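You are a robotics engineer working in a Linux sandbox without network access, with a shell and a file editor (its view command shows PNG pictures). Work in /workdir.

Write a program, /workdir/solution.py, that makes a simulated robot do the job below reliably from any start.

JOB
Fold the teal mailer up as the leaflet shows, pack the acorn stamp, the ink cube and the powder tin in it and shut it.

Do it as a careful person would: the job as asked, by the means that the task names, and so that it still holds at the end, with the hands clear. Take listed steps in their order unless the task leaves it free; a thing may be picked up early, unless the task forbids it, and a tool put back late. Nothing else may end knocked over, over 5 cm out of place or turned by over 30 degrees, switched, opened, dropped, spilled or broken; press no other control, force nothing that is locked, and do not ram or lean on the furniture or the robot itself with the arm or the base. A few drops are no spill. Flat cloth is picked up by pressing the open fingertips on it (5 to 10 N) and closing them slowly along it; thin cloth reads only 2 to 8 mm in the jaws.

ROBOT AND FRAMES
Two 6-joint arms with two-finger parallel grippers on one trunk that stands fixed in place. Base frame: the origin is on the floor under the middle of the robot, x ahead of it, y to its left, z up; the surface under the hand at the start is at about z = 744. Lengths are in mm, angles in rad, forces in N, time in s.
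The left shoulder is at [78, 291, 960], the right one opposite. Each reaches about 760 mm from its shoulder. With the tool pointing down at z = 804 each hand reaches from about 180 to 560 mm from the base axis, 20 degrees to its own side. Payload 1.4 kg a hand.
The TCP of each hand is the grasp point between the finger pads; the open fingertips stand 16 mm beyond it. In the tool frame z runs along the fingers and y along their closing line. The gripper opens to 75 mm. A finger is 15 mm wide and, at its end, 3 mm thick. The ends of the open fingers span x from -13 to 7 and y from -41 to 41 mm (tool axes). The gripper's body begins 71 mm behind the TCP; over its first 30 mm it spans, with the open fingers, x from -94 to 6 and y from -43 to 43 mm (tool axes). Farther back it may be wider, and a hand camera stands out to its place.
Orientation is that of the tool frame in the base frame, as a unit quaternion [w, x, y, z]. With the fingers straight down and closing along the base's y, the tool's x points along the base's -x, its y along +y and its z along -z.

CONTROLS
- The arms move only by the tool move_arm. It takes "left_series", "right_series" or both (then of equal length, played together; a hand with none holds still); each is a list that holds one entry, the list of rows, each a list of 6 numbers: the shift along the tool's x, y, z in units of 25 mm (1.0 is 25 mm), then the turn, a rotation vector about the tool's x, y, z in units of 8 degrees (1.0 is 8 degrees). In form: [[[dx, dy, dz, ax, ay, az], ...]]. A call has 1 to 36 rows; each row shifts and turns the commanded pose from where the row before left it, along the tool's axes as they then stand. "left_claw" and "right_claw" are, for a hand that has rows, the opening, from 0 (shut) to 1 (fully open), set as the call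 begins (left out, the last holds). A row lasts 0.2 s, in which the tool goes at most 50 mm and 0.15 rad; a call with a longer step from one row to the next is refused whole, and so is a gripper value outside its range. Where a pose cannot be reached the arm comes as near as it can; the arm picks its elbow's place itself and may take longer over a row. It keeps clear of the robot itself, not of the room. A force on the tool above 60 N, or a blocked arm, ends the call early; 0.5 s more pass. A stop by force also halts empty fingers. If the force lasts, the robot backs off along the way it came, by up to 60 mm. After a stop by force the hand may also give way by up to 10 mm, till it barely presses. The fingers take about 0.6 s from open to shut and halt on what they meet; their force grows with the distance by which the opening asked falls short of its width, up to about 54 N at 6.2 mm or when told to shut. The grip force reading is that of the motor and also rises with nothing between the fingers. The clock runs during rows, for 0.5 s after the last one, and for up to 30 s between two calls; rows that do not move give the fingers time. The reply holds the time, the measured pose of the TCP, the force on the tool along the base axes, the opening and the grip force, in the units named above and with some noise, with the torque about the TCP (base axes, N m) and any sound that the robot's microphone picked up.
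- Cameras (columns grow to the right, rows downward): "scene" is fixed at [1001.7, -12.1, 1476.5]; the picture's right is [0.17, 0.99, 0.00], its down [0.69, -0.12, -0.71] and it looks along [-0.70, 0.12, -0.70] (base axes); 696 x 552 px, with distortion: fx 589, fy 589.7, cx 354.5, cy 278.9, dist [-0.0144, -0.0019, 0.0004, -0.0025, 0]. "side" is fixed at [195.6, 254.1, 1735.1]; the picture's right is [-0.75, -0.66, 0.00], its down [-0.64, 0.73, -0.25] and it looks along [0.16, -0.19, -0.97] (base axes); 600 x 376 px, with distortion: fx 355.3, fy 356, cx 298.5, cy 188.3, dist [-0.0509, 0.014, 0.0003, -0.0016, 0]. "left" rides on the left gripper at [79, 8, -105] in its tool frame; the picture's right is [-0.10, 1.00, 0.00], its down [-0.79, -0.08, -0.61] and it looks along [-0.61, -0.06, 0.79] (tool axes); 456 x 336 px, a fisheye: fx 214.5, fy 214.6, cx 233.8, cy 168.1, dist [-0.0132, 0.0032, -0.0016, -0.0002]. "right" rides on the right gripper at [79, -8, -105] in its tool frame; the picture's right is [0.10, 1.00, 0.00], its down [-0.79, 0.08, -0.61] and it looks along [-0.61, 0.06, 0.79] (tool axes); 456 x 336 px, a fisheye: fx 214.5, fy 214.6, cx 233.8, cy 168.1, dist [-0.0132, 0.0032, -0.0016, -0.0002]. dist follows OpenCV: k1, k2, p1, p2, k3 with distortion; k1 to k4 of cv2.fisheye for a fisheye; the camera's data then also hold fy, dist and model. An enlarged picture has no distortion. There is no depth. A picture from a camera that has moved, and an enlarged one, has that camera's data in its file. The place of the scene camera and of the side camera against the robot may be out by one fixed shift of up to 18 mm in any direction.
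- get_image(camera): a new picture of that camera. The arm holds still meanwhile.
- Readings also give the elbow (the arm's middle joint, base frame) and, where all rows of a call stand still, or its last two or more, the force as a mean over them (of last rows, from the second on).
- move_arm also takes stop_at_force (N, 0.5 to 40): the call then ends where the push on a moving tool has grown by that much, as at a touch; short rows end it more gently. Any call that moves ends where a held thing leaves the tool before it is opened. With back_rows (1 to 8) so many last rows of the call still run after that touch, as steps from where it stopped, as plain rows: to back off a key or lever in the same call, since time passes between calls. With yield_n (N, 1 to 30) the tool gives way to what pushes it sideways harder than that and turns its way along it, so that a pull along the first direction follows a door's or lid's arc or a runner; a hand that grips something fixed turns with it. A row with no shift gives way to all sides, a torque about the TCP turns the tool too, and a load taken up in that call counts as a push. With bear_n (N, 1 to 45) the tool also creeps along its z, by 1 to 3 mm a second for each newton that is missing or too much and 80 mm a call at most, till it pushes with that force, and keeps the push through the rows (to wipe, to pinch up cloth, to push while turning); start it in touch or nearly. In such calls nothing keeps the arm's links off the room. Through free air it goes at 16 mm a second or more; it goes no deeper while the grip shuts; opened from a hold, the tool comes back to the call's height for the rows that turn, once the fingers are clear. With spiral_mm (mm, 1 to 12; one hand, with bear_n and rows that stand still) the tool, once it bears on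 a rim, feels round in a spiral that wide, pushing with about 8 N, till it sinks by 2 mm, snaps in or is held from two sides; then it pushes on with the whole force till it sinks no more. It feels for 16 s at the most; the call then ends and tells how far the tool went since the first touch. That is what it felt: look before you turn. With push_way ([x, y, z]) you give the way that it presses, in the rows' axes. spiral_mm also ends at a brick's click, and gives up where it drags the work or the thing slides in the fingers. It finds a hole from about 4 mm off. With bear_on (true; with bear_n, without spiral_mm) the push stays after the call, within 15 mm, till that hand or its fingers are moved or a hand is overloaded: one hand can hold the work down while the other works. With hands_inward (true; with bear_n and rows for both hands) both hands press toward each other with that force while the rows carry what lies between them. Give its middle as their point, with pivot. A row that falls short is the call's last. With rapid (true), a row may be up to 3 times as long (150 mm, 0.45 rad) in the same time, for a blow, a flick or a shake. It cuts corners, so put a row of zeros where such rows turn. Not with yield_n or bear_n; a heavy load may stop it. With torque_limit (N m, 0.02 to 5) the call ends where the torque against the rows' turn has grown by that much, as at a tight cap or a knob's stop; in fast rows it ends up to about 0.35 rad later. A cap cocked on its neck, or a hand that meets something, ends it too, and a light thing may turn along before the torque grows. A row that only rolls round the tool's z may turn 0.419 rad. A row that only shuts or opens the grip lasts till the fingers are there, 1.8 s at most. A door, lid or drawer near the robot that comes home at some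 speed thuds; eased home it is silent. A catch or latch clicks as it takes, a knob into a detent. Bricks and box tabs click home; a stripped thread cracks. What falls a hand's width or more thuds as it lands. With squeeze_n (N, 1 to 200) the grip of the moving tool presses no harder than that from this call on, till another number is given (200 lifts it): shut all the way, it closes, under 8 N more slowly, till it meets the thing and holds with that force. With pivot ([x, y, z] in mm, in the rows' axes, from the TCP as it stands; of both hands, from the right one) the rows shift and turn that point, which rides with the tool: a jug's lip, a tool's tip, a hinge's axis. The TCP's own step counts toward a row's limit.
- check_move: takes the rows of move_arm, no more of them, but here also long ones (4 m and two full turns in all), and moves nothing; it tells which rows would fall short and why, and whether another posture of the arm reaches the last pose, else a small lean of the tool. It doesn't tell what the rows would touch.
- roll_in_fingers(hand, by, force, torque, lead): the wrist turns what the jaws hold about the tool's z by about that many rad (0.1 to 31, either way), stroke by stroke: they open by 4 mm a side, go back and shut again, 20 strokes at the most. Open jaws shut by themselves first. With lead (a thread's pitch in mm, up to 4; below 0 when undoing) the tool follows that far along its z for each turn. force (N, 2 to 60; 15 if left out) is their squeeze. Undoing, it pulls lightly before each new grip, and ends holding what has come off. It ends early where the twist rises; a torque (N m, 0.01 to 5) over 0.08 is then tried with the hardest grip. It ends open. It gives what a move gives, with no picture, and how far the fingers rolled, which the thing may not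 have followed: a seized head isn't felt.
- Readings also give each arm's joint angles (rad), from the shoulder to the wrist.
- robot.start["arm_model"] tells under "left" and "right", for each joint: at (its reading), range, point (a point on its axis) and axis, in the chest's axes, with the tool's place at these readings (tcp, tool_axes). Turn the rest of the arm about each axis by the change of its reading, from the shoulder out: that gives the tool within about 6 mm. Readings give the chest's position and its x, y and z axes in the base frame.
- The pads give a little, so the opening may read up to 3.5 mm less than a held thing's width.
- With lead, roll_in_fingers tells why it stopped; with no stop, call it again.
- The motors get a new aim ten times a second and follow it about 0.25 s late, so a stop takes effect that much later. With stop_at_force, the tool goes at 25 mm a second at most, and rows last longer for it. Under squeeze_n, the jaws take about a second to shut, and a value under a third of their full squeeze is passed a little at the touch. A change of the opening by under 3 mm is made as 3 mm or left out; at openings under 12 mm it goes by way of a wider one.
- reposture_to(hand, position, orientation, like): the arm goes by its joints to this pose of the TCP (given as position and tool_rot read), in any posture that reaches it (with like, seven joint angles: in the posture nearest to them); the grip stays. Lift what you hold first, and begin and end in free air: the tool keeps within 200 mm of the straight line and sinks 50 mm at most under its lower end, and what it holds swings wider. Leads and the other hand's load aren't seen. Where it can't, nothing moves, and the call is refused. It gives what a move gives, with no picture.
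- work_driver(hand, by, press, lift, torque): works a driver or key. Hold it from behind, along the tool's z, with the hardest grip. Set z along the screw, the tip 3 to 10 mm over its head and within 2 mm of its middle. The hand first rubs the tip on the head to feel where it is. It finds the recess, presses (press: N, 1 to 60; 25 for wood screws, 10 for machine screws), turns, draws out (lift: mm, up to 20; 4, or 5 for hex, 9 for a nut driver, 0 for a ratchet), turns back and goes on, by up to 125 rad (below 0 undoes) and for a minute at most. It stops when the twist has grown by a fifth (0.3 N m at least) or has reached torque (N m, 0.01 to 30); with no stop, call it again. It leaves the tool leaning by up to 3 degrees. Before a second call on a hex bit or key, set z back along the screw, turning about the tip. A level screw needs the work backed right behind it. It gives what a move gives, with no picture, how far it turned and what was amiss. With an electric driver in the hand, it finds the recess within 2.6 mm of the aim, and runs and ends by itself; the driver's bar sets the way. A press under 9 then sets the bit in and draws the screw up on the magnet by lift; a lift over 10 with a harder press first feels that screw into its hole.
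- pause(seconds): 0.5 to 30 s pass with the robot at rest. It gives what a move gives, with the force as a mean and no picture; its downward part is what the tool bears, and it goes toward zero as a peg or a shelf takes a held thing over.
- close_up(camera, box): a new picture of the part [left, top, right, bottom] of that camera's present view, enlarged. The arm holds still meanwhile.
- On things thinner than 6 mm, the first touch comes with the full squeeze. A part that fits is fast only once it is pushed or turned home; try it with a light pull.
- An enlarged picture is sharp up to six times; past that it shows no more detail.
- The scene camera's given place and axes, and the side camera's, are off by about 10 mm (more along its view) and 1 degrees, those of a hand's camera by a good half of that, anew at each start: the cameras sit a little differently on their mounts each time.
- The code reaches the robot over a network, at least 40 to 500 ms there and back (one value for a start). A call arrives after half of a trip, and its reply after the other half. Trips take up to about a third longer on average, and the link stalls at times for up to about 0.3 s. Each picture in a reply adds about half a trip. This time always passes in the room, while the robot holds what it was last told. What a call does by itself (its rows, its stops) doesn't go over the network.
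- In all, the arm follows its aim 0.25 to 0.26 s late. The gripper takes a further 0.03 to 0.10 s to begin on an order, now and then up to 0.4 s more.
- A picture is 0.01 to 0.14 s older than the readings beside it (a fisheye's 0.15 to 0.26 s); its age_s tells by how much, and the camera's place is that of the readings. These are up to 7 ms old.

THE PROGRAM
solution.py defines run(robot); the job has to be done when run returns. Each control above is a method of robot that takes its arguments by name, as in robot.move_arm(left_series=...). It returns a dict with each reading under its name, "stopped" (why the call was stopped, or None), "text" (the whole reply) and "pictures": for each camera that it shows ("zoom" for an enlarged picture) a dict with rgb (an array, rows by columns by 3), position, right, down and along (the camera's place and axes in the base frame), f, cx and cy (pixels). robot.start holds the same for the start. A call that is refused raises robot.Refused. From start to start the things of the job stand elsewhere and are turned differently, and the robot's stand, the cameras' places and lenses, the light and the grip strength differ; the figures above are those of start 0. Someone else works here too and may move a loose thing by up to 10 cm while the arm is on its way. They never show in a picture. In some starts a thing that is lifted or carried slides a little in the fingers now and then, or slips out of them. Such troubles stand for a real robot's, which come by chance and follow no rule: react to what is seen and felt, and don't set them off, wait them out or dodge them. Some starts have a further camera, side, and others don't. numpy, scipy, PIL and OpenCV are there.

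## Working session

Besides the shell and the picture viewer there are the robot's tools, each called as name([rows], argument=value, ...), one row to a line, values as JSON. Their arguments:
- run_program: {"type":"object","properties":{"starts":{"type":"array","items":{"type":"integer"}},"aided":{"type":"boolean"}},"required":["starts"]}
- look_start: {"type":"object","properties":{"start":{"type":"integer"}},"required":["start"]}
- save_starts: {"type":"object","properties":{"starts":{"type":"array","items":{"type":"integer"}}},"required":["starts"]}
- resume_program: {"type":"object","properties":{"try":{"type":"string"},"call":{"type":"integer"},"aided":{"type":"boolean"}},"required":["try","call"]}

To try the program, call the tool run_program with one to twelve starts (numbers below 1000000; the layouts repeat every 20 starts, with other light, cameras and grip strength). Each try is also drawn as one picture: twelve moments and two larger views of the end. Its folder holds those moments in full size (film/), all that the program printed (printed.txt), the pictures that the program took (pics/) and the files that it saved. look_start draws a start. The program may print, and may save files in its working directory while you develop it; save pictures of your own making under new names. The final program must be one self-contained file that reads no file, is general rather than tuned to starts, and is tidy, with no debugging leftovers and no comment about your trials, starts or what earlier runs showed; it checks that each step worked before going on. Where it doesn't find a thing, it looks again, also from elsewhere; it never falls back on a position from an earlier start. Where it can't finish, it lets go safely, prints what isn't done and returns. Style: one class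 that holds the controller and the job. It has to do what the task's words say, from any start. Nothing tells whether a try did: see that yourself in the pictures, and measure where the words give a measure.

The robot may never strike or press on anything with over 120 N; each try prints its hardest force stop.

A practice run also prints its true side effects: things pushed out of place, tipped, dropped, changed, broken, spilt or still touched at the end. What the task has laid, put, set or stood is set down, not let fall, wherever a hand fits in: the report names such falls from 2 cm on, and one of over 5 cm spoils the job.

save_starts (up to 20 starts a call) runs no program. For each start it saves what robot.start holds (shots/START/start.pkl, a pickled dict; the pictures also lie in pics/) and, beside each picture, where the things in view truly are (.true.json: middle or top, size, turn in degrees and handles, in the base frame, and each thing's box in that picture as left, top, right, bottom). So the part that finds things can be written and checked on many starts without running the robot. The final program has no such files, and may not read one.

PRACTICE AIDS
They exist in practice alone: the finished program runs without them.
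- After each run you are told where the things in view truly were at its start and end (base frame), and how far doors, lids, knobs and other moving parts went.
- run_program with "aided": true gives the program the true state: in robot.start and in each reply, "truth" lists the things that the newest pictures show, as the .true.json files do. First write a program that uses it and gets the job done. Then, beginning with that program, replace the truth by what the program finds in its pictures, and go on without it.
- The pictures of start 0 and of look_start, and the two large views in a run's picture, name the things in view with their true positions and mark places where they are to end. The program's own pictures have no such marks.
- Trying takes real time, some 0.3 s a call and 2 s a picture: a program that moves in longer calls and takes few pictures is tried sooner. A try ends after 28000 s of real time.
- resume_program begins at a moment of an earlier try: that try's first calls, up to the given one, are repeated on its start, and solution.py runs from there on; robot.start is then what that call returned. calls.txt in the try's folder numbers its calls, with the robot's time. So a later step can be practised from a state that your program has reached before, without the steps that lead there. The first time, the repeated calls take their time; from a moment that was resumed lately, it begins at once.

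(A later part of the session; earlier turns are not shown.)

```bash
cd /workdir && sed -n 1,520p dev/sol.py
```

```text
"""Folds the teal mailer, packs the three things in it and shuts it.

Places on the mailer are given in its own frame: origin in the middle of the floor, x to the right,
y toward the lid, z up. Lengths are in mm, forces in N and fold angles in degrees.
"""
import re
from collections import namedtuple
from contextlib import suppress
from functools import partial
from itertools import product

import cv2
import numpy as np
from scipy.optimize import least_squares
from scipy.spatial.transform import Rotation

LEFT, RIGHT = HANDS = ('left', 'right')
SIDE = {LEFT: -1, RIGHT: 1}
OTHER = {LEFT: RIGHT, RIGHT: LEFT}
X, Y, Z = np.eye(3)
ZERO = np.zeros(3)
JOINTS = [0, 1, 3, 4, 5, 6]
STIFFNESS = np.array([280, 280, 280, 14.5, 12, 8]) * 1e3    # of the joints, N mm per rad
TIP = 16 * Z
# Sections through a finger in the tool frame: z, least x, inner y, outer y.
FINGER = [(16, -7, 0, 2.5), (-11, -30, 0, 7), (-42, -60, 1, 20), (-70, -94, 1, 27)]
ROUNDING = np.array([.6, -.4, 2.4])    # the rounded fingertips lie so much beyond where their outline puts them
# Balls that make up forearm, wrist and hand: how many joints move each, its middle in its link's frame, its radius.
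BULK = np.array([(3, x, 0, 59 - .23 * x, 43) for x in (60, 110, 160, 210, 256)]
                + [(4, x, 0, -73, 33) for x in (0, 36, 72)]
                + [(6, -44, 0, z, 32) for z in (-95, -130, -165)] + [(6, 88, 0, -120, 18), (6, 45, 0, -122, 14)]
                + [(6, x, y, -72, 15) for x in (-8, -44, -80) for y in (-30, 30)])
# The estimate holds 18 errors for each arm (joints, tool, base), then the mailer's x, y, z and yaw.
ERRORS = {LEFT: slice(0, 18), RIGHT: slice(18, 36)}
PLACE = slice(36, 40)
CHART = np.arange(130, 860, 2.), np.arange(-300, 600, 2.)    # the x and y of the table that are mapped
# Where a fingertip can push the flat mailer: x, y, heading, how far off that it may go, and its run-up.
NOOKS = [(0, -106, 90, 55, 16)] + [(k * x, y, 90 + k * heading, *rest) for k in (-1, 1) for x, y, heading, *rest in (
    (70, -116, 0, 20, 10), (148, -61, 45, 65, 16), (148, 61, 135, 65, 16), (108, 118, 107, 75, 28))]

STAMP, CUBE, TIN = THINGS = 'acorn stamp', 'ink cube', 'powder tin'
BLOCKS = {STAMP: ((50, 38, 20), 17), CUBE: ((36, 36, 18), 11)}    # size, and how far down it is warm in colour

Thing = namedtuple('Thing', 'match foot angle sides')
Panel = namedtuple('Panel', 'parent hinge axis outline')
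Aim = namedtuple('Aim', 'point axes tip force')


def vec(*values):
    return np.array(values, float)


def unit(v):
    return v / (np.linalg.norm(v, axis=-1, keepdims=True) + 1e-12)


def sin(degrees):
    return np.sin(np.radians(degrees))


def cos(degrees):
    return np.cos(np.radians(degrees))


def compass(degrees):
    return vec(cos(degrees), sin(degrees), 0)


def rot(vector):
    return cv2.Rodrigues(np.asarray(vector, float))[0]


def rotvec(matrix):
    return Rotation.from_matrix(matrix).as_rotvec()


def cross(v):
    return np.array([[0, -v[2], v[1]], [v[2], 0, -v[0]], [-v[1], v[0], 0]])


def carry(offset):
    """Matrix that carries a small shift and turn over to a point at this offset."""
    matrix = np.eye(6)
    matrix[:3, 3:] = -cross(offset)
    return matrix


def facing(along, camera):
    """Tool axes with the fingers along one direction and the camera on the side of another."""
    z = unit(along)
    y = unit(cross(z) @ camera)
    return np.column_stack([cross(y) @ z, y, z])


def leaning(to_x, to_y, camera):
    """Tool axes with the fingers pointing down and by so many degrees toward x and y."""
    return facing(vec(sin(to_x) / cos(to_x), sin(to_y) / cos(to_y), -1), camera)


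def pad(axes, way, claw):
    """The end of the finger that comes last when the open gripper goes this way."""
    return TIP - 37.5 * claw * np.sign(axes[:, 1] @ way) * Y


def swung(way, angle):
    """For a panel whose hinge lies this way from its edge: the way to the hinge, and onward, at this angle."""
    return way * cos(angle) - Z * sin(angle), way * sin(angle) + Z * cos(angle)


def blank():
    """The mailer's panels as they lie flat, parents first, outlines anticlockwise."""
    def whole(half):
        return half + [(-x, y) for x, y in half[::-1]]

    panels = {
        'floor': Panel(None, 54 * Y, -X, whole([(95.7, -54), (95.7, 54)])),
        'front': Panel('floor', -54 * Y, -X,
                       whole([(4, -101), (9, -105), (11, -111.5), (92.4, -111.5), (92.4, -54)])),
        'back': Panel(None, 54 * Y, X, whole([(92.4, 54), (92.4, 112)])),
        'lid': Panel('back', 112 * Y, X, whole([(84.4, 112), (84.4, 217)])),
        'tuck': Panel('lid', 217 * Y, X, whole([(80.5, 217), (80.5, 248), (77.6, 259), (69.5, 267), (58.5, 270)])),
    }
    ear = [(92.4, 57.7), (143, 60), (143, 94), (118, 108), (92.4, 110)]
    for hand, k in SIDE.items():
        for name, parent, outline in (
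                ('wing', 'lid', [(84.4, 114), (100, 119), (120, 136), (134, 160), (134, 194), (84.4, 210)]),
                ('front ear', 'front', [(x, -y) for x, y in ear[::-1]]),
                ('back ear', 'back', ear),
                ('outer', 'floor', [(95.7, -55.5), (154, -55.5), (154, 55.5), (95.7, 55.5)]),
                ('top', hand + ' outer', [(154, -51), (160.6, -51), (160.6, 51), (154, 51)]),
                ('inner', hand + ' top', [(160.6, -51), (218, -48.5), (218, 48.5), (160.6, 51)])):
            panels[f'{hand} {name}'] = Panel(parent, k * outline[0][0] * X, -k * Y,
                                             [(k * x, y) for x, y in outline][::k])
    return panels


def rims():
    """Points along all panel edges: their panel's number, their place and the way out."""
    rows = []
    for number, panel in enumerate(PANELS.values()):
        corners = np.array(panel.outline, float)
        for start, edge in zip(corners, np.roll(corners, -1, 0) - corners):
            count, along = max(1, round(np.linalg.norm(edge) / 5)), unit(edge)
            rows += [(number, *(start + edge * (i + .5) / count), 0, along[1], -along[0], 0) for i in range(count)]
    rows = np.array(rows)
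    return rows[:, 0].astype(int), rows[:, 1:4], rows[:, 4:]


PANELS = blank()
NUMBER = {name: i for i, name in enumerate(PANELS)}
RIM_PANEL, RIM, RIM_OUT = rims()


def project(camera, points):
    """Pixels at which a camera sees points of the base frame."""
    points = points - camera['position']
    x, y, z = (points @ camera[axis] for axis in ('right', 'down', 'along'))
    d = camera.get('dist', np.zeros(5))
    if camera.get('model') == 'fisheye':
        r = np.hypot(x, y) + 1e-9
        t = np.minimum(np.arctan2(r, z), 1.7)
        scale = t * np.polyval([d[3], d[2], d[1], d[0], 1], t * t) / r
    else:
        z = np.maximum(z, 1)
        scale = np.polyval([d[1], d[0], 1], np.minimum((x * x + y * y) / (z * z), 1.5)) / z
    return np.stack([camera['f'] * x * scale + camera['cx'],
                     camera.get('fy', camera['f']) * y * scale + camera['cy']], -1)


def shifted(camera, motion):
    """The camera after a shift and a turn about its own place."""
    turn = rot(motion[3:6])
    return dict(camera, position=camera['position'] + motion[:3],
                **{axis: turn @ camera[axis] for axis in ('right', 'down', 'along')})


def sample(image, pixels):
    """Values of an image at a table of pixels; NaN outside it."""
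    return cv2.remap(image, pixels.astype('f4'), None, cv2.INTER_LINEAR, borderValue=(np.nan,) * 3)


def distance(mask):
    """How many pixels each pixel lies from the mask."""
    return cv2.distanceTransform((~mask).astype('u1'), cv2.DIST_L2, 5).clip(0, 1e4)


def grid(xs, ys, z):
    return np.stack(np.broadcast_arrays(xs[:, None], ys[None], float(z)), -1)


class Trouble(Exception):
    """A step didn't work."""


class Job:
    def __init__(self, robot):
        self.robot = robot
        self.readings = robot.start
        self.arms = {}
        for hand in HANDS:
            model, chest = robot.start['arm_model'][hand], robot.start['chest position']
            arm = {key: np.array(model[key], float)[JOINTS] for key in ('at', 'range', 'point', 'axis')}
            arm.update(point=arm['point'] + chest, axis=unit(arm['axis']), tcp=np.add(model['tcp'], chest),
                       axes=rot(rotvec(np.transpose(model['tool_axes']))))
            arm['range'] += [.03, -.03]
            arm['range'][2, 0] = .6
            self.arms[hand] = arm
        self.estimate = np.r_[np.zeros(36), 380, 170, 742, -np.pi / 2]
        spread = np.r_[np.radians([1, 1, 2, 3, 3, 3]), [3] * 3, [.015] * 3, [6] * 3, [.015] * 3]
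        self.doubt = np.diag(np.r_[spread, spread, 30, 30, 12, .1] ** 2)
        self.folds, self.play = np.zeros(len(PANELS)), np.zeros(len(PANELS))
        self.mount = {hand: np.zeros(6) for hand in HANDS}
        self.table_hue = {}
        self.labels = np.full((1200, 1200), 255, 'u1')
        for number, panel in enumerate(PANELS.values()):
            cv2.fillPoly(self.labels, [np.round(np.array(panel.outline) * 2 + 600).astype('i4')], number)
        self.command = {hand: self.read_pose(hand) for hand in HANDS}
        self.posture = {hand: self.joints(hand) for hand in HANDS}
        self.wound = dict(self.posture)
        self.aims = {hand: Aim(*self.read_pose(hand), ZERO, ZERO) for hand in HANDS}
        self.claw = {hand: 1. for hand in HANDS}
        self.adrift = set()
        self.clicks, self.margin = 0, 0
        self.room, self.plate = None, 158
        self.things, self.row, self.lengths = {}, list(THINGS), dict.fromkeys(THINGS, 46)

    # ---- Where the arms are

    def joints(self, hand):
        return np.array(self.readings[hand + '_joint angles'])[JOINTS]

    def gap(self, hand):
        return self.readings[hand + '_finger_gap']

    def load(self, hand):
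        return np.linalg.norm(self.readings[hand + '_force'])

    def read_pose(self, hand):
        return (np.array(self.readings[hand + '_position'], float),
                Rotation.from_quat(np.roll(self.readings[hand + '_tool_rot'], -1)).as_matrix())

    def links(self, hand, q):
        """A point on each joint's axis, these axes, the TCP and the tool's axes, as the motors would read them."""
        arm = self.arms[hand]
        turn, shift, points, axes = np.eye(3), ZERO, [], []
        for point, axis, angle in zip(arm['point'], arm['axis'], q - arm['at']):
            points.append(turn @ point + shift)
            axes.append(turn @ axis)
            turn = turn @ rot(axis * angle)
            shift = points[-1] - turn @ point
        return np.array(points), np.array(axes), turn @ arm['tcp'] + shift, turn @ arm['axes']

    def chain(self, hand, q):
        """TCP, tool axes and Jacobian at these joint angles."""
        points, axes, tcp, tool = self.links(hand, q)
        return tcp, tool, np.hstack([np.cross(axes, tcp - points), axes]).T

    def balls(self, hand, q):
        """The middles of an arm's balls, and how each joint moves them."""
        points, axes, tcp, tool = self.links(hand, q)
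        frames = {count: (points[count - 1], np.column_stack([x, axes[1], cross(x) @ axes[1]]))
                  for count, x in ((3, unit(points[3] - points[2])), (4, axes[4]))}
        frames[6] = tcp, tool
        middles = np.vstack([origin + BULK[BULK[:, 0] == count, 1:4] @ turn.T for count, (origin, turn) in frames.items()])
        return middles, np.cross(axes, middles[:, None] - points) * (np.arange(6) < BULK[:, :1])[..., None]

    def error_basis(self, hand, tcp, axes, jacobian):
        """How each of an arm's errors shifts and turns its tool."""
        return np.hstack([jacobian, np.kron(np.eye(2), axes), carry(tcp - self.arms[hand]['point'][0])])

    def corrected(self, hand, tcp, axes, jacobian):
        error = self.error_basis(hand, tcp, axes, jacobian) @ self.estimate[ERRORS[hand]]
        return tcp + error[:3], rot(error[3:]) @ axes

    def pose(self, hand):
        """Where the tool truly is."""
        return self.corrected(hand, *self.read_pose(hand), self.chain(hand, self.joints(hand))[2])

    def frame(self):
        place = self.estimate[PLACE]
        return place[:3].copy(), rot(place[3] * Z)

    def tip(self, hand):
        """Where the point of the tool that was last aimed has got to, in the mailer's frame."""
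        (tcp, axes), (origin, turn) = self.pose(hand), self.frame()
        return (tcp + axes @ self.aims[hand].tip - origin) @ turn

    def lag(self, hand, aim):
        """What is missing from there to an aim, in the base frame."""
        origin, turn = self.frame()
        return aim.point - origin - turn @ self.tip(hand)

    # ---- Moving

    def aim(self, point, axes, force=ZERO, tip=TIP):
        """An aim in the mailer's frame: the tool's point `tip` is at `point` and pushes with `force`."""
        origin, turn = self.frame()
        return Aim(origin + turn @ point, turn @ axes, tip, turn @ force)

    def solve(self, hand, aim):
        """The pose to command for an aim, so that the soft joints give its force.

        The point is met; the tool's lean gives way to the joints' ends, the other arm, the base plate and the table.
        """
        q, (low, high), margin = self.posture[hand], self.arms[hand]['range'].T, self.margin
        things = np.reshape([thing.foot for thing in self.things.values()], (-1, 3))
        others = np.vstack([self.balls(OTHER[hand], self.wound[OTHER[hand]])[0], self.arms[hand]['point'][1]])
        berths = np.r_[BULK[:, 4] + 26 + margin, 75 + margin, [42] * len(things), 35 + margin, 112]
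        for _ in range(25):
            read = self.chain(hand, q)
            tcp, axes = self.corrected(hand, *read)
            jacobian = carry(axes @ aim.tip) @ read[2]
            twist = aim.force @ jacobian[:3] / STIFFNESS
            wound = q + twist / max(1, abs(twist).max() / .31)
            over = wound - np.clip(wound, low + .02 + margin / 200, high - .02 - margin / 200)
            middles, levers = self.balls(hand, wound)
            off_plate = np.maximum(middles - (140, 0, 850), 1) * (1, 0, 1)
            unwound = (middles + (q - wound) @ levers)[:, None]
            away = np.hstack([middles[:, None] - others, unwound - things, off_plate[:, None],
                              (unwound - self.frame()[0] + 100) * Z])
            short = BULK[:, 4:] + berths - np.linalg.norm(away, axis=2)
            near = np.nonzero(short > 0)
            rows = [jacobian[:3], 20 * jacobian[3:], 300 * np.diag(over != 0), 3 * np.eye(6),
                    np.einsum('nk,njk->nj', unit(away[near]), levers[near[0]])]
            misses = [aim.point - tcp - axes @ aim.tip, 20 * rotvec(aim.axes @ axes.T), -300 * over, np.zeros(6),
                      short[near]]
            step = np.linalg.lstsq(np.vstack(rows), np.concatenate(misses), rcond=None)[0]
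            q = q + step * min(1, .2 / (abs(step).max() + 1e-9))
            if abs(step).max() < 1e-3:
                break
        self.posture[hand], self.wound[hand] = q, np.clip(wound, low, high)
        return self.links(hand, self.wound[hand])[2:]

    def route(self, hand, aims, step):
        """Aims in small steps on the way through these; the roll takes the way that the wrist allows."""
        def tilt_and_roll(aim):
            tilt = cross(-Z) @ aim.axes[:, 2]
            tilt = unit(tilt) * np.arctan2(np.linalg.norm(tilt), -aim.axes[2, 2])
            camera, home = rot(-tilt) @ aim.axes[:, 0], self.arms[hand]['point'][0] - aim.point
            easy = np.arctan2(-home[1], -home[0]) + np.pi
            return np.r_[tilt[:2], easy + (np.arctan2(camera[1], camera[0]) - easy + np.pi) % (2 * np.pi) - np.pi]

        steps = []
        for goal in aims:
            start = self.aims[hand]
            a, b = tilt_and_roll(start), tilt_and_roll(goal)
            length = np.linalg.norm(goal.point - start.point)
            count = 1 + int(max(length / step, np.linalg.norm(b - a) / .115))
            for t in np.arange(1, count + 1) / count:
                turn = a + (b - a) * t
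                between = Aim(*(u + (v - u) * t for u, v in zip(start, goal)))
                steps.append(between._replace(axes=rot([*turn[:2], 0]) @ rot(turn[2] * Z) @ np.diag([1., -1, -1])))
            self.aims[hand] = goal
        return steps

    def spread_out(self, goals, step):
        """Puts poses between these, so that no row is too long. Gives each with the number of the goal it leads to."""
        poses, last = [], self.command
        for number, goal in enumerate(goals):
            ways = {hand: (p - last[hand][0], rotvec(r @ last[hand][1].T)) for hand, (p, r) in goal.items()}
            count = 1 + int(max(max(np.linalg.norm(shift) / (1.4 * step), np.linalg.norm(turn) / .14)
                                for shift, turn in ways.values()))
            for t in np.arange(1, count + 1) / count:
                poses.append((number, {hand: (last[hand][0] + shift * t, rot(turn * t) @ last[hand][1])
                                       for hand, (shift, turn) in ways.items()}))
            last = goal
        return poses

    def take_in(self, reply):
        self.readings = reply
        self.clicks += ''.join(re.findall('heard:.*', reply['text'])).count('click')

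    def send(self, poses, options):
        arguments = dict(options)
        for hand in poses[0]:
            rows = []
            for pose in poses:
                (p, r), (p1, r1) = self.command[hand], pose[hand]
                rows.append(np.r_[(p1 - p) @ r / 25, np.degrees(rotvec(r.T @ r1)) / 8].tolist())
                self.command[hand] = pose[hand]
            arguments.update({hand + '_series': [rows], hand + '_claw': float(self.claw[hand])})
        try:
            self.take_in(self.robot.move_arm(**arguments))
        except self.robot.Refused as refusal:
            return f'refused: {refusal}'
        return self.readings['stopped'] or ''.join(re.findall(r'\w+ hand out of reach.*', self.readings['text']))

    def anchor(self, hand):
        """Commands a hand to where it is, since rows count from a command that a stop leaves unknown."""
        self.command[hand], self.posture[hand] = self.read_pose(hand), self.joints(hand)
        position, orientation, like = (list(self.readings[hand + key]) for key in ('_position', '_tool_rot', '_joint angles'))
        self.adrift.add(hand)
        with suppress(self.robot.Refused):
            self.take_in(self.robot.reposture_to(hand=hand, position=position, orientation=orientation, like=like))
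            self.adrift.remove(hand)

    def move(self, aims, step=30, claws=None, **options):
        """Takes each hand of `aims` through its list, at about `step` mm a row.

        Where an arm falls short, it goes on with wider margins; where card leaves the fingers, it just goes on.
        """
        self.claw.update(claws or {})
        for hand in self.adrift & set(aims):
            if not self.aims[hand].force.any():
                self.anchor(hand)
        routes = {hand: self.route(hand, aims[hand], step) for hand in aims}
        rest, kept, self.margin = range(max(map(len, routes.values()))), {}, max(0, self.margin - 2)
        for _ in range(8):
            todo = self.spread_out([kept | {hand: self.solve(hand, route[min(i, len(route) - 1)])
                                            for hand, route in routes.items()} for i in rest], step)
            while todo and not (stop := self.send([pose for _, pose in todo[:36]], options)):
                del todo[:36]
            if not todo:
                return
            rest = rest[todo[min(int(re.search(r'[1-9]\d*|$', stop).group() or 1), len(todo)) - 1][0]:]
            if self.readings['stopped']:
                kept, options = dict(self.command), {}
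            for hand in HANDS if self.readings['stopped'] else aims:
                self.anchor(hand)
            self.margin = min(22, self.margin + 5 * ('out of reach' in stop))
            if not re.search('held thing|out of reach', stop):
                break
        raise Trouble(stop)

    def go(self, hand, *aims, step=30, claw=None, **options):
        self.move({hand: aims}, step, None if claw is None else {hand: claw}, **options)

    def to(self, hand, axes, *points, tip=TIP, **options):
        self.go(hand, *[self.aim(point, axes, tip=tip) for point in points], **options)

    def shift(self, hand, *shifts, **options):
        """Stops pushing and goes to these offsets from the last aim."""
        aim, turn = self.aims[hand], self.frame()[1]
        self.go(hand, *[aim._replace(point=aim.point + turn @ shift, force=ZERO) for shift in shifts], **options)

    def grip(self, hand, claw, **options):
        self.go(hand, *[self.aims[hand]] * 3, claw=claw, **options)

    def park(self, *hands):
        self.move({hand: [Aim(vec(300, 50 - 350 * SIDE[hand], 934), leaning(0, 0, -X), TIP, ZERO)] for hand in hands})

    # ---- Seeing the mailer

    def picture(self, hand, box=None):
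        """A new picture of a hand's camera, whose place is corrected for its mount and for the arm's errors."""
        if box is None:
            camera = self.robot.get_image(camera=hand)['pictures'][hand]
        else:
            camera = self.robot.close_up(camera=hand, box=box)['pictures']['zoom']
        (read, read_axes), (tcp, axes) = self.read_pose(hand), self.pose(hand)
        camera = shifted(dict(camera, name=hand), np.kron(np.eye(2), read_axes) @ self.mount[hand])
        place = tcp + axes @ read_axes.T @ (camera['position'] - read)
        return shifted(camera, np.r_[place - camera['position'], rotvec(axes @ read_axes.T)])

    def finger_hull(self, camera, hand, side, sections):
        tcp, axes = self.pose(hand)
        corners = [(x, side * (y + self.gap(hand) / 2), z) for z, least, *ys in sections for x in (least, 6.7) for y in ys]
        return cv2.convexHull(np.round(16 * project(camera, tcp + corners @ axes.T)).astype('i4'))

    def find_mount(self, hand):
        """Finds how the hand's camera sits on its mount from where it sees the open fingertips."""
        camera = self.picture(hand, [140, 95, 325, 235])
        tcp, axes = self.pose(hand)
        light = np.log(camera['rgb'][..., 1:].astype('f4').sum(2) + 20)
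        tips = tcp + [(6.7, side * (self.gap(hand) / 2 + 1), 16) for side in (-1, 1)] @ axes.T
        seen = project(camera, tips)
        for side, pixel in zip((-1, 1), seen):
            shape = np.zeros(light.shape, 'u1')
            cv2.fillConvexPoly(shape, self.finger_hull(camera, hand, side, FINGER[:2]), 255, cv2.LINE_AA, 4)
            shape = shape.astype('f4')
            u, v = np.round(pixel).astype(int)
            pattern = cv2.getRectSubPix(cv2.GaussianBlur(shape, (0, 0), 2.5) - shape, (61, 61), (int(u), int(v)))
            match = cv2.getRectSubPix(cv2.filter2D(light, -1, pattern - pattern.mean()), (151, 151), (int(u), int(v)))
            match = cv2.resize(match, None, fx=4, fy=4, interpolation=cv2.INTER_CUBIC)
            pixel += (np.array(cv2.minMaxLoc(match)[3]) + .5) / 4 - 75.5
        to_base = np.kron(np.eye(2), axes)
        spread = vec(8, 8, 8, .01, .01, .01)
        self.mount[hand] += spread * least_squares(
            lambda e: np.r_[2 * (project(shifted(camera, to_base @ (e * spread)), tips) - seen).ravel(), e],
            np.zeros(6)).x - np.r_[ROUNDING, ZERO]

    def develop(self, camera):
        """Adds how teal each pixel is, in all (`teal`) and for its brightness (`share`); NaN on the hands."""
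        rgb = cv2.GaussianBlur(camera['rgb'].astype('f4'), (0, 0), .8)
        hidden = np.zeros(rgb.shape[:2], 'u1')
        for hand in HANDS:
            for side in (-1, 1):
                body = [(z, -94, -self.gap(hand) / 2, 44 - self.gap(hand) / 2) for z in (-70, -200)]
                for sections in (FINGER[:2], FINGER[1:3], FINGER[2:], body):
                    cv2.fillConvexPoly(hidden, self.finger_hull(camera, hand, side, sections), 1, shift=4)
        other = OTHER[camera['name']]
        for middle, radius in zip(self.balls(other, self.joints(other))[0], BULK[:, 4]):
            size = camera['f'] * (radius + 5) / np.linalg.norm(middle - camera['position'])
            cv2.circle(hidden, project(camera, middle).astype(int).tolist(), int(size), 1, -1)
        if camera.get('model') == 'fisheye':
            rows, columns = np.indices(hidden.shape)
            hidden[np.hypot(columns - camera['cx'], rows - camera['cy']) > 1.04 * camera['f']] = 1
        rgb[cv2.dilate(hidden, np.ones((5, 5), 'u1')) > 0] = np.nan
        red, rest = rgb[..., 0] + 1, rgb[..., 1:].mean(2) + 1
        if camera['name'] not in self.table_hue:
            origin = self.frame()[0]
            span = np.arange(-200, 201, 8)
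            colours = sample(rgb, project(camera, grid(origin[0] + 50 + .7 * span, origin[1] + 1.4 * span, origin[2]))) + 1
            hues = colours[..., 0] / colours[..., 1:].mean(2)
            colours = colours[hues > np.nanpercentile(hues, 8) + .25]
            self.table_hue[camera['name']] = np.median(colours / colours[:, :1], 0)
        hue = self.table_hue[camera['name']]
        teal = rest - red * hue[1:].mean()
        return dict(camera, smooth=rgb / hue, teal=teal, share=np.clip(teal / (rest + 4) / .22 - 1, -1, 1))

    def panel_frames(self, folds):
        """Turn and shift that take each flat panel to its place in the base frame."""
        origin, turn = self.frame()
        turns, shifts = {None: turn}, {None: origin}
        for (name, panel), angle in zip(PANELS.items(), np.radians(folds)):
            turns[name] = turns[panel.parent] @ rot(panel.axis * angle)
            shifts[name] = shifts[panel.parent] + (turns[panel.parent] - turns[name]) @ panel.hinge
        return np.array([turns[name] for name in PANELS]), np.array([shifts[name] for name in PANELS])

    def depth(self, frames, eye, points):
```

```bash
cd /workdir && sed -n 1130,1577p dev/sol.py
```

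```text
        follow = partial(self.sweep, hand, axes, TIP, vec(95.7 * k, -8, 0), -k * X, 60)
        follow(20, 92, 14, 2)
        follow(92, 35, 14)
        self.to(hand, axes, (190 * k, -8, 30))
        self.expect({hand + ' outer': 44, hand + ' top': 74, hand + ' inner': 6})
        self.clicks = 0

    def gather(self, hand):
        """Pushes the tent up over the ears with open fingers; says whether it went without catching."""
        k = SIDE[hand]
        first = leaning(-45 * k, 22, -Y)
        outside = partial(self.to, hand, first, tip=pad(first, -k * X, .75), claw=.75)
        outside((230 * k, -10, 120), (215 * k, -10, 28))
        for tilt, claw, x, z in ((45, .75, 128, 28), (40, .72, 113, 37), (37, .7, 105, 39), (35, .7, 98, 40),
                                 (20, .65, 98, 35), (10, .56, 98, 30), (3, .42, 98, 28), (0, .34, 98, 22), (0, .38, 98, 14)):
            axes = leaning(-tilt * k, 15, -Y)
            self.to(hand, axes, (x * k, -5, z), tip=pad(axes, -k * X, claw), step=8, claw=claw)
            if self.load(hand) > 30:
                outside((150 * k, -10, 50), (215 * k, -10, 80), step=15)
                return False
        return True

    def draw_back_wall(self, hand):
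        """Draws the back wall upright by the lid's wing."""
        k = SIDE[hand]
        self.to(hand, leaning(-68 * k, 0, -Y), (200 * k, 130, 135), (115 * k, 130, 130), claw=0)
        self.to(hand, leaning(-68 * k, 0, -Y), (115 * k, 70, 135), (115 * k, 110, 135), (200 * k, 110, 135), step=12)

    def roll_side(self, hand):
        """Gathers the tent between the fingers, squeezes its foot and strokes it down till its tabs click."""
        k, axes = SIDE[hand], leaning(0, 15, -Y)
        if not self.clicks:
            self.hold_floor(OTHER[hand])
            if not self.gather(hand):
                self.draw_back_wall(hand)
                if not self.gather(hand):
                    raise Trouble('the side wall catches on the ears')
            for z in (15, 30, 15, 30):
                if self.claw[hand] < .3:
                    self.to(hand, axes, (92.4 * k, -5, z))
                self.to(hand, axes, *[(92.4 * k, -5, z)] * 3, claw=0)
                self.grip(hand, 0, squeeze_n=10)
                self.go(hand, self.aim((92.4 * k, -5, 5), axes, -22 * Z), step=5)
                self.to(hand, axes, (92.4 * k, -5, 8), claw=.18, squeeze_n=200)
                if self.clicks:
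                    break
            self.to(hand, axes, (92.4 * k, -5, 12), claw=.35)
            self.to(hand, axes, (92.4 * k, -15, 80), (200 * k, -15, 100))
        if not self.clicks:
            raise Trouble("the tabs didn't click")
        self.expect({hand + ' outer': 90, hand + ' top': 88, hand + ' inner': 92, 'front': 90, 'back': 89,
                     hand + ' front ear': 90, hand + ' back ear': 90}, 0)

    # ---- Packing

    def find_block(self, camera, name, xs, ys, ground):
        """Finds the stamp or the ink cube as what its warm silhouettes at top and foot have in common.

        Most of the stamp is of one hue; the cube is half orange and half white.
        """
        size, coloured = BLOCKS[name]
        top, foot = (np.log(sample(camera['smooth'], project(camera, grid(xs, ys, ground + size[2] - down))) + 4)
                     for down in (0, coloured))
        warmth, redness = top @ (1, 0, -1), top @ (1, -1, 0)
        dim = np.median(np.nan_to_num(top[..., 0])) - .35
        for level, orange in product((0, .09, .18, .27, .4, .55), (np.inf, .55, .3) if name == STAMP else (np.inf,)):
            shapes = [((layer @ (1, 0, -1) > level) & (layer @ (1, -1, 0) < orange)).astype('u1') for layer in (top, foot)]
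            for shape in shapes:
                for contour in cv2.findContours(shape, cv2.RETR_LIST, cv2.CHAIN_APPROX_SIMPLE)[0]:
                    if max(cv2.minAreaRect(contour)[1]) < 70:
                        cv2.fillConvexPoly(shape, cv2.convexHull(contour), 1)
            count, parts = cv2.connectedComponents((distance(distance(~np.all(shapes, 0)) > 6) <= 6).astype('u1'))
            for part in (parts == number for number in range(1, count)):
                middle, sides, angle = cv2.minAreaRect(np.argwhere(part))
                misfit = abs(np.sort(sides)[::-1] - size[:2]).sum() + 60 * max(0, 1 - part.sum() / (np.prod(sides) + 1))
                halved = np.ptp(np.nanpercentile(redness[part], (10, 70))) > .175
                printed = np.ptp(np.nanpercentile(warmth[part], (10, 95))) > .3
                if halved == (name == CUBE) and printed and np.nanmedian(top[part, 0]) > dim:
                    yield Thing(1.1 - misfit / 30, vec(xs[0] + middle[0], ys[0] + middle[1], ground), angle, sides)

    def find_tin(self, camera, xs, ys, ground):
        """Finds the tin by its round top, which is lighter and creamier than what is round it."""
        red, _, blue = np.moveaxis(np.log(sample(camera['smooth'], project(camera, grid(xs, ys, ground + 18))) + 4), 2, 0)
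        cream = cv2.blur(np.nan_to_num(red - blue), (5, 5))
        mean, square = (cv2.blur(values, (29, 29)) for values in (cream, cream ** 2))
        pale = (abs(mean - .15) < .27) & (square - mean ** 2 < .1 ** 2)
        light = red + 2.5 * cream.clip(0, .2)
        for radius in (17.5, 19, 20.5, 22):
            inside, outside = (np.array([np.roll(light, (round(r * cos(t)), round(r * sin(t))), (0, 1))
                                         for t in range(0, 360, 15)]) for r in (radius - 3, radius + 3))
            score = cv2.blur(pale * np.sort(np.nan_to_num(inside - outside), 0)[2:12].mean(0), (3, 3))
            i, j = np.unravel_index(score.argmax(), score.shape)
            yield Thing(score[i, j], vec(xs[i], ys[j], ground), None, (44, 44))

    def find_thing(self, camera, name, around, reach):
        """The best match for a thing within `reach` of a point, or None."""
        xs, ys = (np.arange(-reach, reach + 1.) + value for value in around[:2])
        ground = self.frame()[0][2] + 5
        found = self.find_tin(camera, xs, ys, ground) if name == TIN else self.find_block(camera, name, xs, ys, ground)
        return max((thing for thing in found if thing.match > .2), key=lambda thing: thing.match, default=None)

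    def scan(self, names):
        """Looks over the table for these things, from as many places as it takes; says whether all were seen."""
        found = {}
        for x, y, lean in ((430, -200, -5), (500, -250, 22), (340, -130, -15), (500, -80, 25), (360, -330, -12)):
            self.go(RIGHT, Aim(vec(x, y, self.frame()[0][2] + 150), leaning(lean, 0, -X), TIP, ZERO), claw=1)
            camera = self.develop(self.picture(RIGHT))
            for name in names:
                thing = self.find_thing(camera, name, (x + 10, y), 260)
                if thing and (name not in found or thing.match > found[name].match):
                    found[name] = thing
            if all(name in found and found[name].match > .6 for name in names):
                break
        self.things.update(found)
        return len(found) == len(names)

    def spot(self, names):
        if not (self.scan(names) or self.scan(names)):
            raise Trouble(f"the {' or the '.join(names)} isn't in view")

    def strain(self, hand, aim):
        """By how many mm and degrees the hand would miss an aim, and how near it would come to the mailer."""
        before = self.posture[hand], self.wound[hand]
        self.posture[hand] = self.arms[hand]['at']
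        self.solve(hand, aim)
        q, (self.posture[hand], self.wound[hand]) = self.posture[hand], before
        tcp, axes = self.corrected(hand, *self.chain(hand, q))
        turns, shifts = (part[RIM_PANEL] for part in self.panel_frames(self.folds))
        gaps = np.linalg.norm(np.einsum('nij,nj->ni', turns, RIM) + shifts - self.balls(hand, q)[0][:, None], axis=2)
        return (np.linalg.norm(tcp + axes @ aim.tip - aim.point) + np.degrees(np.linalg.norm(rotvec(axes @ aim.axes.T)))
                + max(0, (BULK[:, 4:] + 35 - gaps).max()))

    def best_grasp(self, name, lean):
        """How to take a thing across two opposite sides at about this lean: aim, lean, width and length."""
        thing, grasps = self.things[name], []
        outward = thing.foot - self.arms[RIGHT]['point'][0]
        easy = np.degrees(np.arctan2(outward[1], outward[0]))
        ways = easy + vec(0, 35, -35, 70, -70) if thing.angle is None else thing.angle + vec(0, 90, 180, 270)
        for number, way in enumerate(ways):
            ahead, width = compass(way), thing.sides[1 - number % 2]
            tips = thing.foot + np.outer((-1, 1), np.cross(Z, ahead)) * (width / 2 + 12)
            crowding = sum(max(0, 30 - np.linalg.norm(tip - other.foot))
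                           for tip in tips for other in self.things.values() if other is not thing)
            for tilt in lean + vec(0, 8, -10, 16, -20) if cos(way - easy) > -.2 else ():
                aim = Aim(thing.foot + 2 * ahead + (7 * sin(tilt) - 1) * Z,
                          facing(ahead * sin(tilt) - Z * cos(tilt), -ahead), TIP, ZERO)
                cost = self.strain(RIGHT, aim) + crowding + abs(tilt - lean) / 4 - 3 * cos(way - easy)
                grasps.append((cost, aim, tilt, width, thing.sides[number % 2]))
        return min(grasps, key=lambda grasp: grasp[0])[1:]

    def hover(self, name, wish):
        """Looks for a thing from just above where it was, at other leans if the match is poor."""
        found = []
        for lean, height in ((wish, 52), (10, 70), (-10, 90)):
            aim = self.best_grasp(name, lean)[0]
            self.go(RIGHT, aim._replace(point=aim.point + height * Z), claw=1, squeeze_n=200)
            found += filter(None, [self.find_thing(self.develop(self.picture(RIGHT)), name, self.things[name].foot, 150)])
            if found and found[-1].match > .55:
                break
        return max(found, key=lambda thing: thing.match, default=None)

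    def pick(self, name, wish):
        """Takes a thing up, once a look from just above shows it where it was thought to be. Gives the lean."""
        for _ in range(10):
            if name not in self.things:
                self.spot([name])
            thought, seen = self.things[name], self.hover(name, wish)
            if seen is None:
                del self.things[name]
                continue
            self.things[name] = seen
            if np.linalg.norm(seen.foot - thought.foot) > 15:
                continue
            aim, lean, width, self.lengths[name] = self.best_grasp(name, wish)
            self.go(RIGHT, aim._replace(point=aim.point + 40 * Z), claw=min(1, (width + 20) / 75))
            self.go(RIGHT, aim, step=10)
            self.grip(RIGHT, 0, squeeze_n=18)
            if abs(self.gap(RIGHT) - width + 2) > 10:
                self.grip(RIGHT, 1)
            self.shift(RIGHT, 42 * Z, step=15)
            if 12 < self.gap(RIGHT) < 65:
                return lean
        raise Trouble(f"the {name} doesn't stay between the fingers")

    def set_down(self, x, axes):
        """Lowers the held thing till it stands on the box's floor; says whether it stayed in the fingers so long."""
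        self.to(RIGHT, axes, (x + 10, 0, 78), step=20)
        if not self.look(RIGHT, search=True):
            self.inspect(RIGHT)
        self.to(RIGHT, axes, (x, 1, 76))
        for z in (20, 12, 5):
            if self.gap(RIGHT) > 12 and self.lag(RIGHT, self.aims[RIGHT])[2] > -6:
                self.to(RIGHT, axes, (x, 1, z), step=12)
        held = self.gap(RIGHT) > 12
        self.grip(RIGHT, (self.gap(RIGHT) + 7) / 75, squeeze_n=200)
        self.to(RIGHT, axes, (x + 5, 1, 85), step=15)
        self.to(RIGHT, axes, (175, -10, 100))
        return held

    def pack(self, name):
        """Sets a thing down in the box: the cube in the middle, the farther of the others on the left."""
        slot = self.row.index(name)
        for _ in range(5):
            lean = self.pick(name, 31 - 5 * slot)
            left, right = -73 + self.lengths[self.row[0]], 66 - self.lengths[self.row[2]]
            x = ((left - 73) / 2, (left + right) / 2, (right + 66) / 2)[slot] - 5
            axes = leaning(-np.clip(lean, 15, 37 - x / 5), 0, X)
            self.to(RIGHT, axes, (175, -10, 50), (140, 0, 78), step=20)
            if self.gap(RIGHT) < 12:
                self.spot([name])
            elif self.set_down(x, axes) or not self.scan([name]) or self.inside(self.things[name].foot):
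                del self.things[name]
                return
        raise Trouble(f'the {name} keeps slipping out')

    def inside(self, point):
        origin, turn = self.frame()
        return (abs((point - origin) @ turn)[:2] < (92, 54)).all()

    def ready_box(self):
        """Draws the box toward the things, as far as there is room, and finds them."""
        self.unhold(LEFT)
        self.park(LEFT)
        self.inspect(RIGHT)
        goal = self.best_place(RIM.clip((-98, -56, 0), (98, 195, 0)) * (1.5, 1, 1), vec(382, 110, -84), vec(15, 40, 8))
        if np.linalg.norm((goal - self.place()) / (15, 35, 8)) > 1:
            self.take_wall()
            self.haul(RIGHT, goal)
            self.leave_wall()
        if not self.scan(THINGS):
            self.spot((STAMP, TIN))
        near, far = sorted((STAMP, TIN), key=lambda name: np.linalg.norm(self.things[name].foot - self.arms[RIGHT]['point'][0]))
        self.row = [far, CUBE, near]

    # ---- The lid

    def take_wall(self):
        """Pinches the right side wall with the right hand."""
        axes = leaning(0, 28, -Y)
        self.to(RIGHT, axes, (92.4, -45, 100), claw=.5)
        self.look(RIGHT)
        self.to(RIGHT, axes, (92.4, -12, 28), claw=.3)
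        self.grip(RIGHT, 0)
        if not 6 < self.gap(RIGHT) < 13:
            raise Trouble("the side wall isn't between the fingers")

    def leave_wall(self):
        self.shift(RIGHT, ZERO, step=12)
        self.grip(RIGHT, .3)
        self.shift(RIGHT, vec(0, -40, 62), vec(100, -33, 72))

    def on_lid(self, opening, x, up, inward):
        """A point `up` from the lid's hinge and `inward` of its face, with the lid open by so many degrees."""
        down, outward = swung(Y, opening)
        return vec(x, 54, 58) - up * down - inward * outward

    def lid_pinch(self, *force):
        return self.aim(self.on_lid(90, -68, 66, 0), leaning(20, 0, X), vec(*force))

    def lid_clamp(self, opening, claw=0, x=57, inward=0, force=ZERO):
        axes = facing(swung(Y, opening)[0] * cos(75) - X * sin(75), X)
        return self.aim(self.on_lid(opening, x, 48, inward - 37.5 * claw), axes, force)

    def raise_lid(self):
        """Hooks the lid by its left wing, brings it upright and pinches it."""
        self.inspect(RIGHT)
        self.take_wall()
        self.go(RIGHT, self.aims[RIGHT]._replace(force=-25 * Z), step=8)
        self.inspect(LEFT)
        axes, start = leaning(20, 0, X), 180 - self.fold('back') - self.fold('lid')

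        def hook(opening, x, behind=0, push=0):
            return self.aim(self.on_lid(opening, x, 90, 0) + vec(0, behind, -20), axes,
                            -push * swung(Y, opening)[1], pad(axes, -Y, .8))

        self.to(LEFT, axes, (-200, 20, 130), claw=.8)
        self.go(LEFT, hook(start, -165, 28), hook(start, -102, 28))
        self.go(LEFT, *[hook(opening, -102, 0, 2) for opening in np.linspace(start - 5, 90, 4)], step=10)
        self.go(LEFT, hook(90, -68, 0, 2), step=10)
        if not self.pinch(LEFT, self.lid_pinch(0, -2, 0)):
            raise Trouble("the lid isn't between the fingers")
        self.go(LEFT, self.lid_pinch(0, -2, -22), step=8)
        self.expect({'lid': 0})
        self.leave_wall()

    def fold_right_wing(self):
        """Sweeps the wing round and clamps it flat on the lid; that hand then holds the lid."""
        def sweep(angle, claw, ahead=8, radius=31, push=6):
            return self.lid_clamp(90, claw, 84.4 + radius * cos(angle) - ahead * sin(angle),
                                  radius * sin(angle) + ahead * cos(angle), -push * vec(sin(angle), cos(angle), 0))

        self.go(RIGHT, sweep(0, .8, -20, 100, 0), claw=.8)
        self.look(RIGHT)
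        self.go(RIGHT, sweep(0, .8, -20, 34, 0))
        for angle, claw in ((0, .8), (20, .8), (45, .8), (70, .8), (90, .8), (120, .8), (145, .6)):
            self.move({RIGHT: [sweep(angle, claw)], LEFT: [self.lid_pinch(2 * sin(angle), 3 * cos(angle) - 2.5, -22)]},
                      10, {RIGHT: claw})
        for claw in (.3, 0, 0):
            self.go(RIGHT, self.lid_clamp(90, claw, inward=30 * claw), claw=claw)
        if not 4 < self.gap(RIGHT) < 14:
            raise Trouble("the wing isn't clamped on the lid")
        self.move({RIGHT: [self.lid_clamp(90, force=vec(0, -4, -18))], LEFT: [self.lid_pinch(0, 0, 0)]}, 10)
        self.expect({'right wing': 175})
        self.grip(LEFT, .5)
        self.shift(LEFT, vec(-107, 0, 16))

    def fold_left_wing(self):
        """Pushes the wing in, and lowers the lid till the side wall keeps it there."""
        def push(opening, angle, ahead=5, radius=36):
            down, outward = swung(Y, opening)
            along, onward = -X * cos(angle) - outward * sin(angle), X * sin(angle) - outward * cos(angle)
            return self.aim(self.on_lid(opening, -84.4, 58, 0) + radius * along + ahead * onward,
                            facing(down + X, -X), 6 * onward * (ahead > 0))

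        self.go(LEFT, push(90, 0, -25, 100), claw=0)
        self.look(LEFT)
        self.go(LEFT, push(90, 0, -25))
        self.go(LEFT, *[push(90, angle) for angle in np.linspace(15, 78, 6)], step=10)
        for opening, press in ((75, 14), (62, 10), (50, 8)):
            force = -2 * swung(Y, opening)[1] - press * Z
            self.move({LEFT: [push(opening, 78)], RIGHT: [self.lid_clamp(opening, force=force)]}, 10)
        self.expect({'lid': 38, 'left wing': 85})
        self.shift(LEFT, vec(-54, 15, 15))
        self.to(LEFT, leaning(20, 0, -X), (-140, -5, 130), (-140, -5, 200))

    def tuck_in(self):
        """Bends the tuck flap down with one finger, and lowers the lid by that corner till the flap is inside."""
        def bend(angle, lean=0, behind=3, push=6):
            axes, (back, outward) = leaning(20, lean, -X), swung(Y, 52 - angle)
            return self.aim(self.on_lid(52, -25, 105, 0) - 35 * back + behind * outward, axes,
                            -push * (Z + .25 * outward * Y), pad(axes, Y, 1))

        def corner(opening, lean):
            return self.aim(self.on_lid(opening, -25, 105, 0) + 31.5 * vec(0, sin(lean), -cos(lean)),
                            leaning(20, lean, -X), -4 * Z)

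        self.go(RIGHT, self.lid_clamp(52, force=-7 * Z), step=8)
        self.look(LEFT, 5)
        self.go(LEFT, bend(0, -10, 25, 0), claw=1)
        self.go(LEFT, bend(0, push=2), *map(bend, (10, 30, 50, 75, 95)), step=10)
        self.expect({'tuck': 80})
        self.look(LEFT, 5)
        for claw, lean in ((.8, 6), (.7, 10), (.6, 12)):
            self.go(LEFT, corner(52, lean), claw=claw, step=8)
        self.go(RIGHT, self.lid_clamp(52))
        self.grip(RIGHT, .3)
        self.go(RIGHT, self.lid_clamp(52, x=135), step=12)
        self.go(RIGHT, self.lid_clamp(70, x=195))
        self.expect({'right wing': 100})
        for opening, lean in ((42, 21), (34, 28), (28, 32), (23, 34)):
            self.expect({'tuck': 108})
            self.look(LEFT, 5)
            self.go(LEFT, corner(opening, lean), step=8)
            self.expect({'lid': 90 - opening})
        self.look(LEFT, 5)

    def lower_lid(self):
        """Takes the lid over with one finger, while the other keeps the box from sliding out from under it."""
        axes = leaning(-58, 30, X)
        tip = pad(axes, -Y, 1)
        self.to(RIGHT, axes, (150, -3, 108), (80, -3, 98), tip=tip, claw=1)
        self.to(RIGHT, axes, (62, 4, 79), tip=tip, step=10)
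        self.shift(LEFT, vec(0, -5, 14), step=5, claw=.66)
        self.shift(LEFT, vec(-20, -24, 48), vec(-180, 0, 80))
        self.go(RIGHT, self.aim((62, 2, 66), axes, tip=tip), self.aim((62, 2, 64), axes, -7 * Z, tip), step=6)
        self.to(RIGHT, axes, (62, 2, 68), (80, -3, 100), (140, -5, 130), tip=tip, step=15)

    def shut_lid(self):
        """Gets wings and flap into the box, and holds the lid down till its crease has set and it is seen to stay."""
        if 25 < self.fold('lid') < 66:
            raise Trouble('the lid has sprung half open')
        if self.fold('lid') < 66:
            self.raise_lid()
            self.fold_right_wing()
            self.fold_left_wing()
            self.tuck_in()
            self.lower_lid()
        axes = leaning(-20, 8, X)
        for _ in range(3):
            self.to(RIGHT, axes, (0, -40, 110), claw=0)
            self.go(RIGHT, self.aim((0, -42, 64), axes), self.aim((0, -42, 61), axes, -15 * Z), step=6)
            self.robot.pause(seconds=25)
            self.unhold(RIGHT)
            self.expect({'left wing': 90, 'right wing': 95}, 2)
            self.expect({'lid': 75, 'tuck': 80}, 18)
            self.inspect(RIGHT, views=((220, -20, 110), (170, 20, 130), (130, -50, 170)))
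            if not 66 < self.fold('lid') < 88.5:
                break
        if self.fold('lid') < 85:
            raise Trouble("the lid doesn't stay shut")

    def let_go(self):
        """Eases the hands off whatever they touch, the harder pressing one last, and parks them."""
        for hand in sorted(HANDS, key=lambda hand: np.linalg.norm(self.aims[hand].force)):
            tcp, axes = self.pose(hand)
            self.aims[hand] = Aim(tcp + axes @ TIP, axes, TIP, ZERO)
            with suppress(Trouble):
                self.grip(hand, min(1, (self.gap(hand) + 10) / 75), step=12, squeeze_n=200)
                back = -70 * axes[:, 2] @ self.frame()[1] * (self.tip(hand)[2] < 170)
                self.shift(hand, back, back + max(0, 150 - self.tip(hand)[2] - back[2]) * Z)
            with suppress(Trouble):
                self.park(hand)

    def attempt(self, step, tries=3):
        """Takes a step; after a mishap it lets go, looks at the mailer anew and tries again."""
        for number in range(tries):
            try:
                if number and self.room is not None:
                    self.play = 15. * (self.play > 0)
                    self.inspect(LEFT, 15)
                    self.park(LEFT)
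                return step()
            except Trouble:
                self.let_go()
                if number == tries - 1:
                    raise

    def steps(self):
        yield 'find the mailer', self.find_mailer
        yield 'lay the mailer out', self.lay_out
        yield 'raise the front wall', self.raise_front
        yield 'raise the back wall', self.raise_back
        yield 'crease the front wall', self.crease_front
        for hand in (RIGHT, LEFT):
            yield f'fold the {hand} ears', partial(self.fold_ears, hand)
        yield 'square the walls', self.square_walls
        for hand in HANDS:
            yield f'raise the {hand} side', partial(self.raise_side, hand)
            yield f'crease the {hand} side', partial(self.crease_side, hand)
            yield f'roll the {hand} side', partial(self.roll_side, hand)
        yield 'find the things', self.ready_box
        for name in THINGS:
            yield f'pack the {name}', partial(self.pack, name)
        yield 'shut the lid', self.shut_lid

    def run(self):
        todo = dict(self.steps())
        try:
            for name, step in list(todo.items()):
                self.attempt(step)
                del todo[name]
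        except Trouble as trouble:
            print(f'Stopped: {trouble}. Not done: {", ".join(todo)}.')
        self.let_go()


def run(robot):
    Job(robot).run()
```

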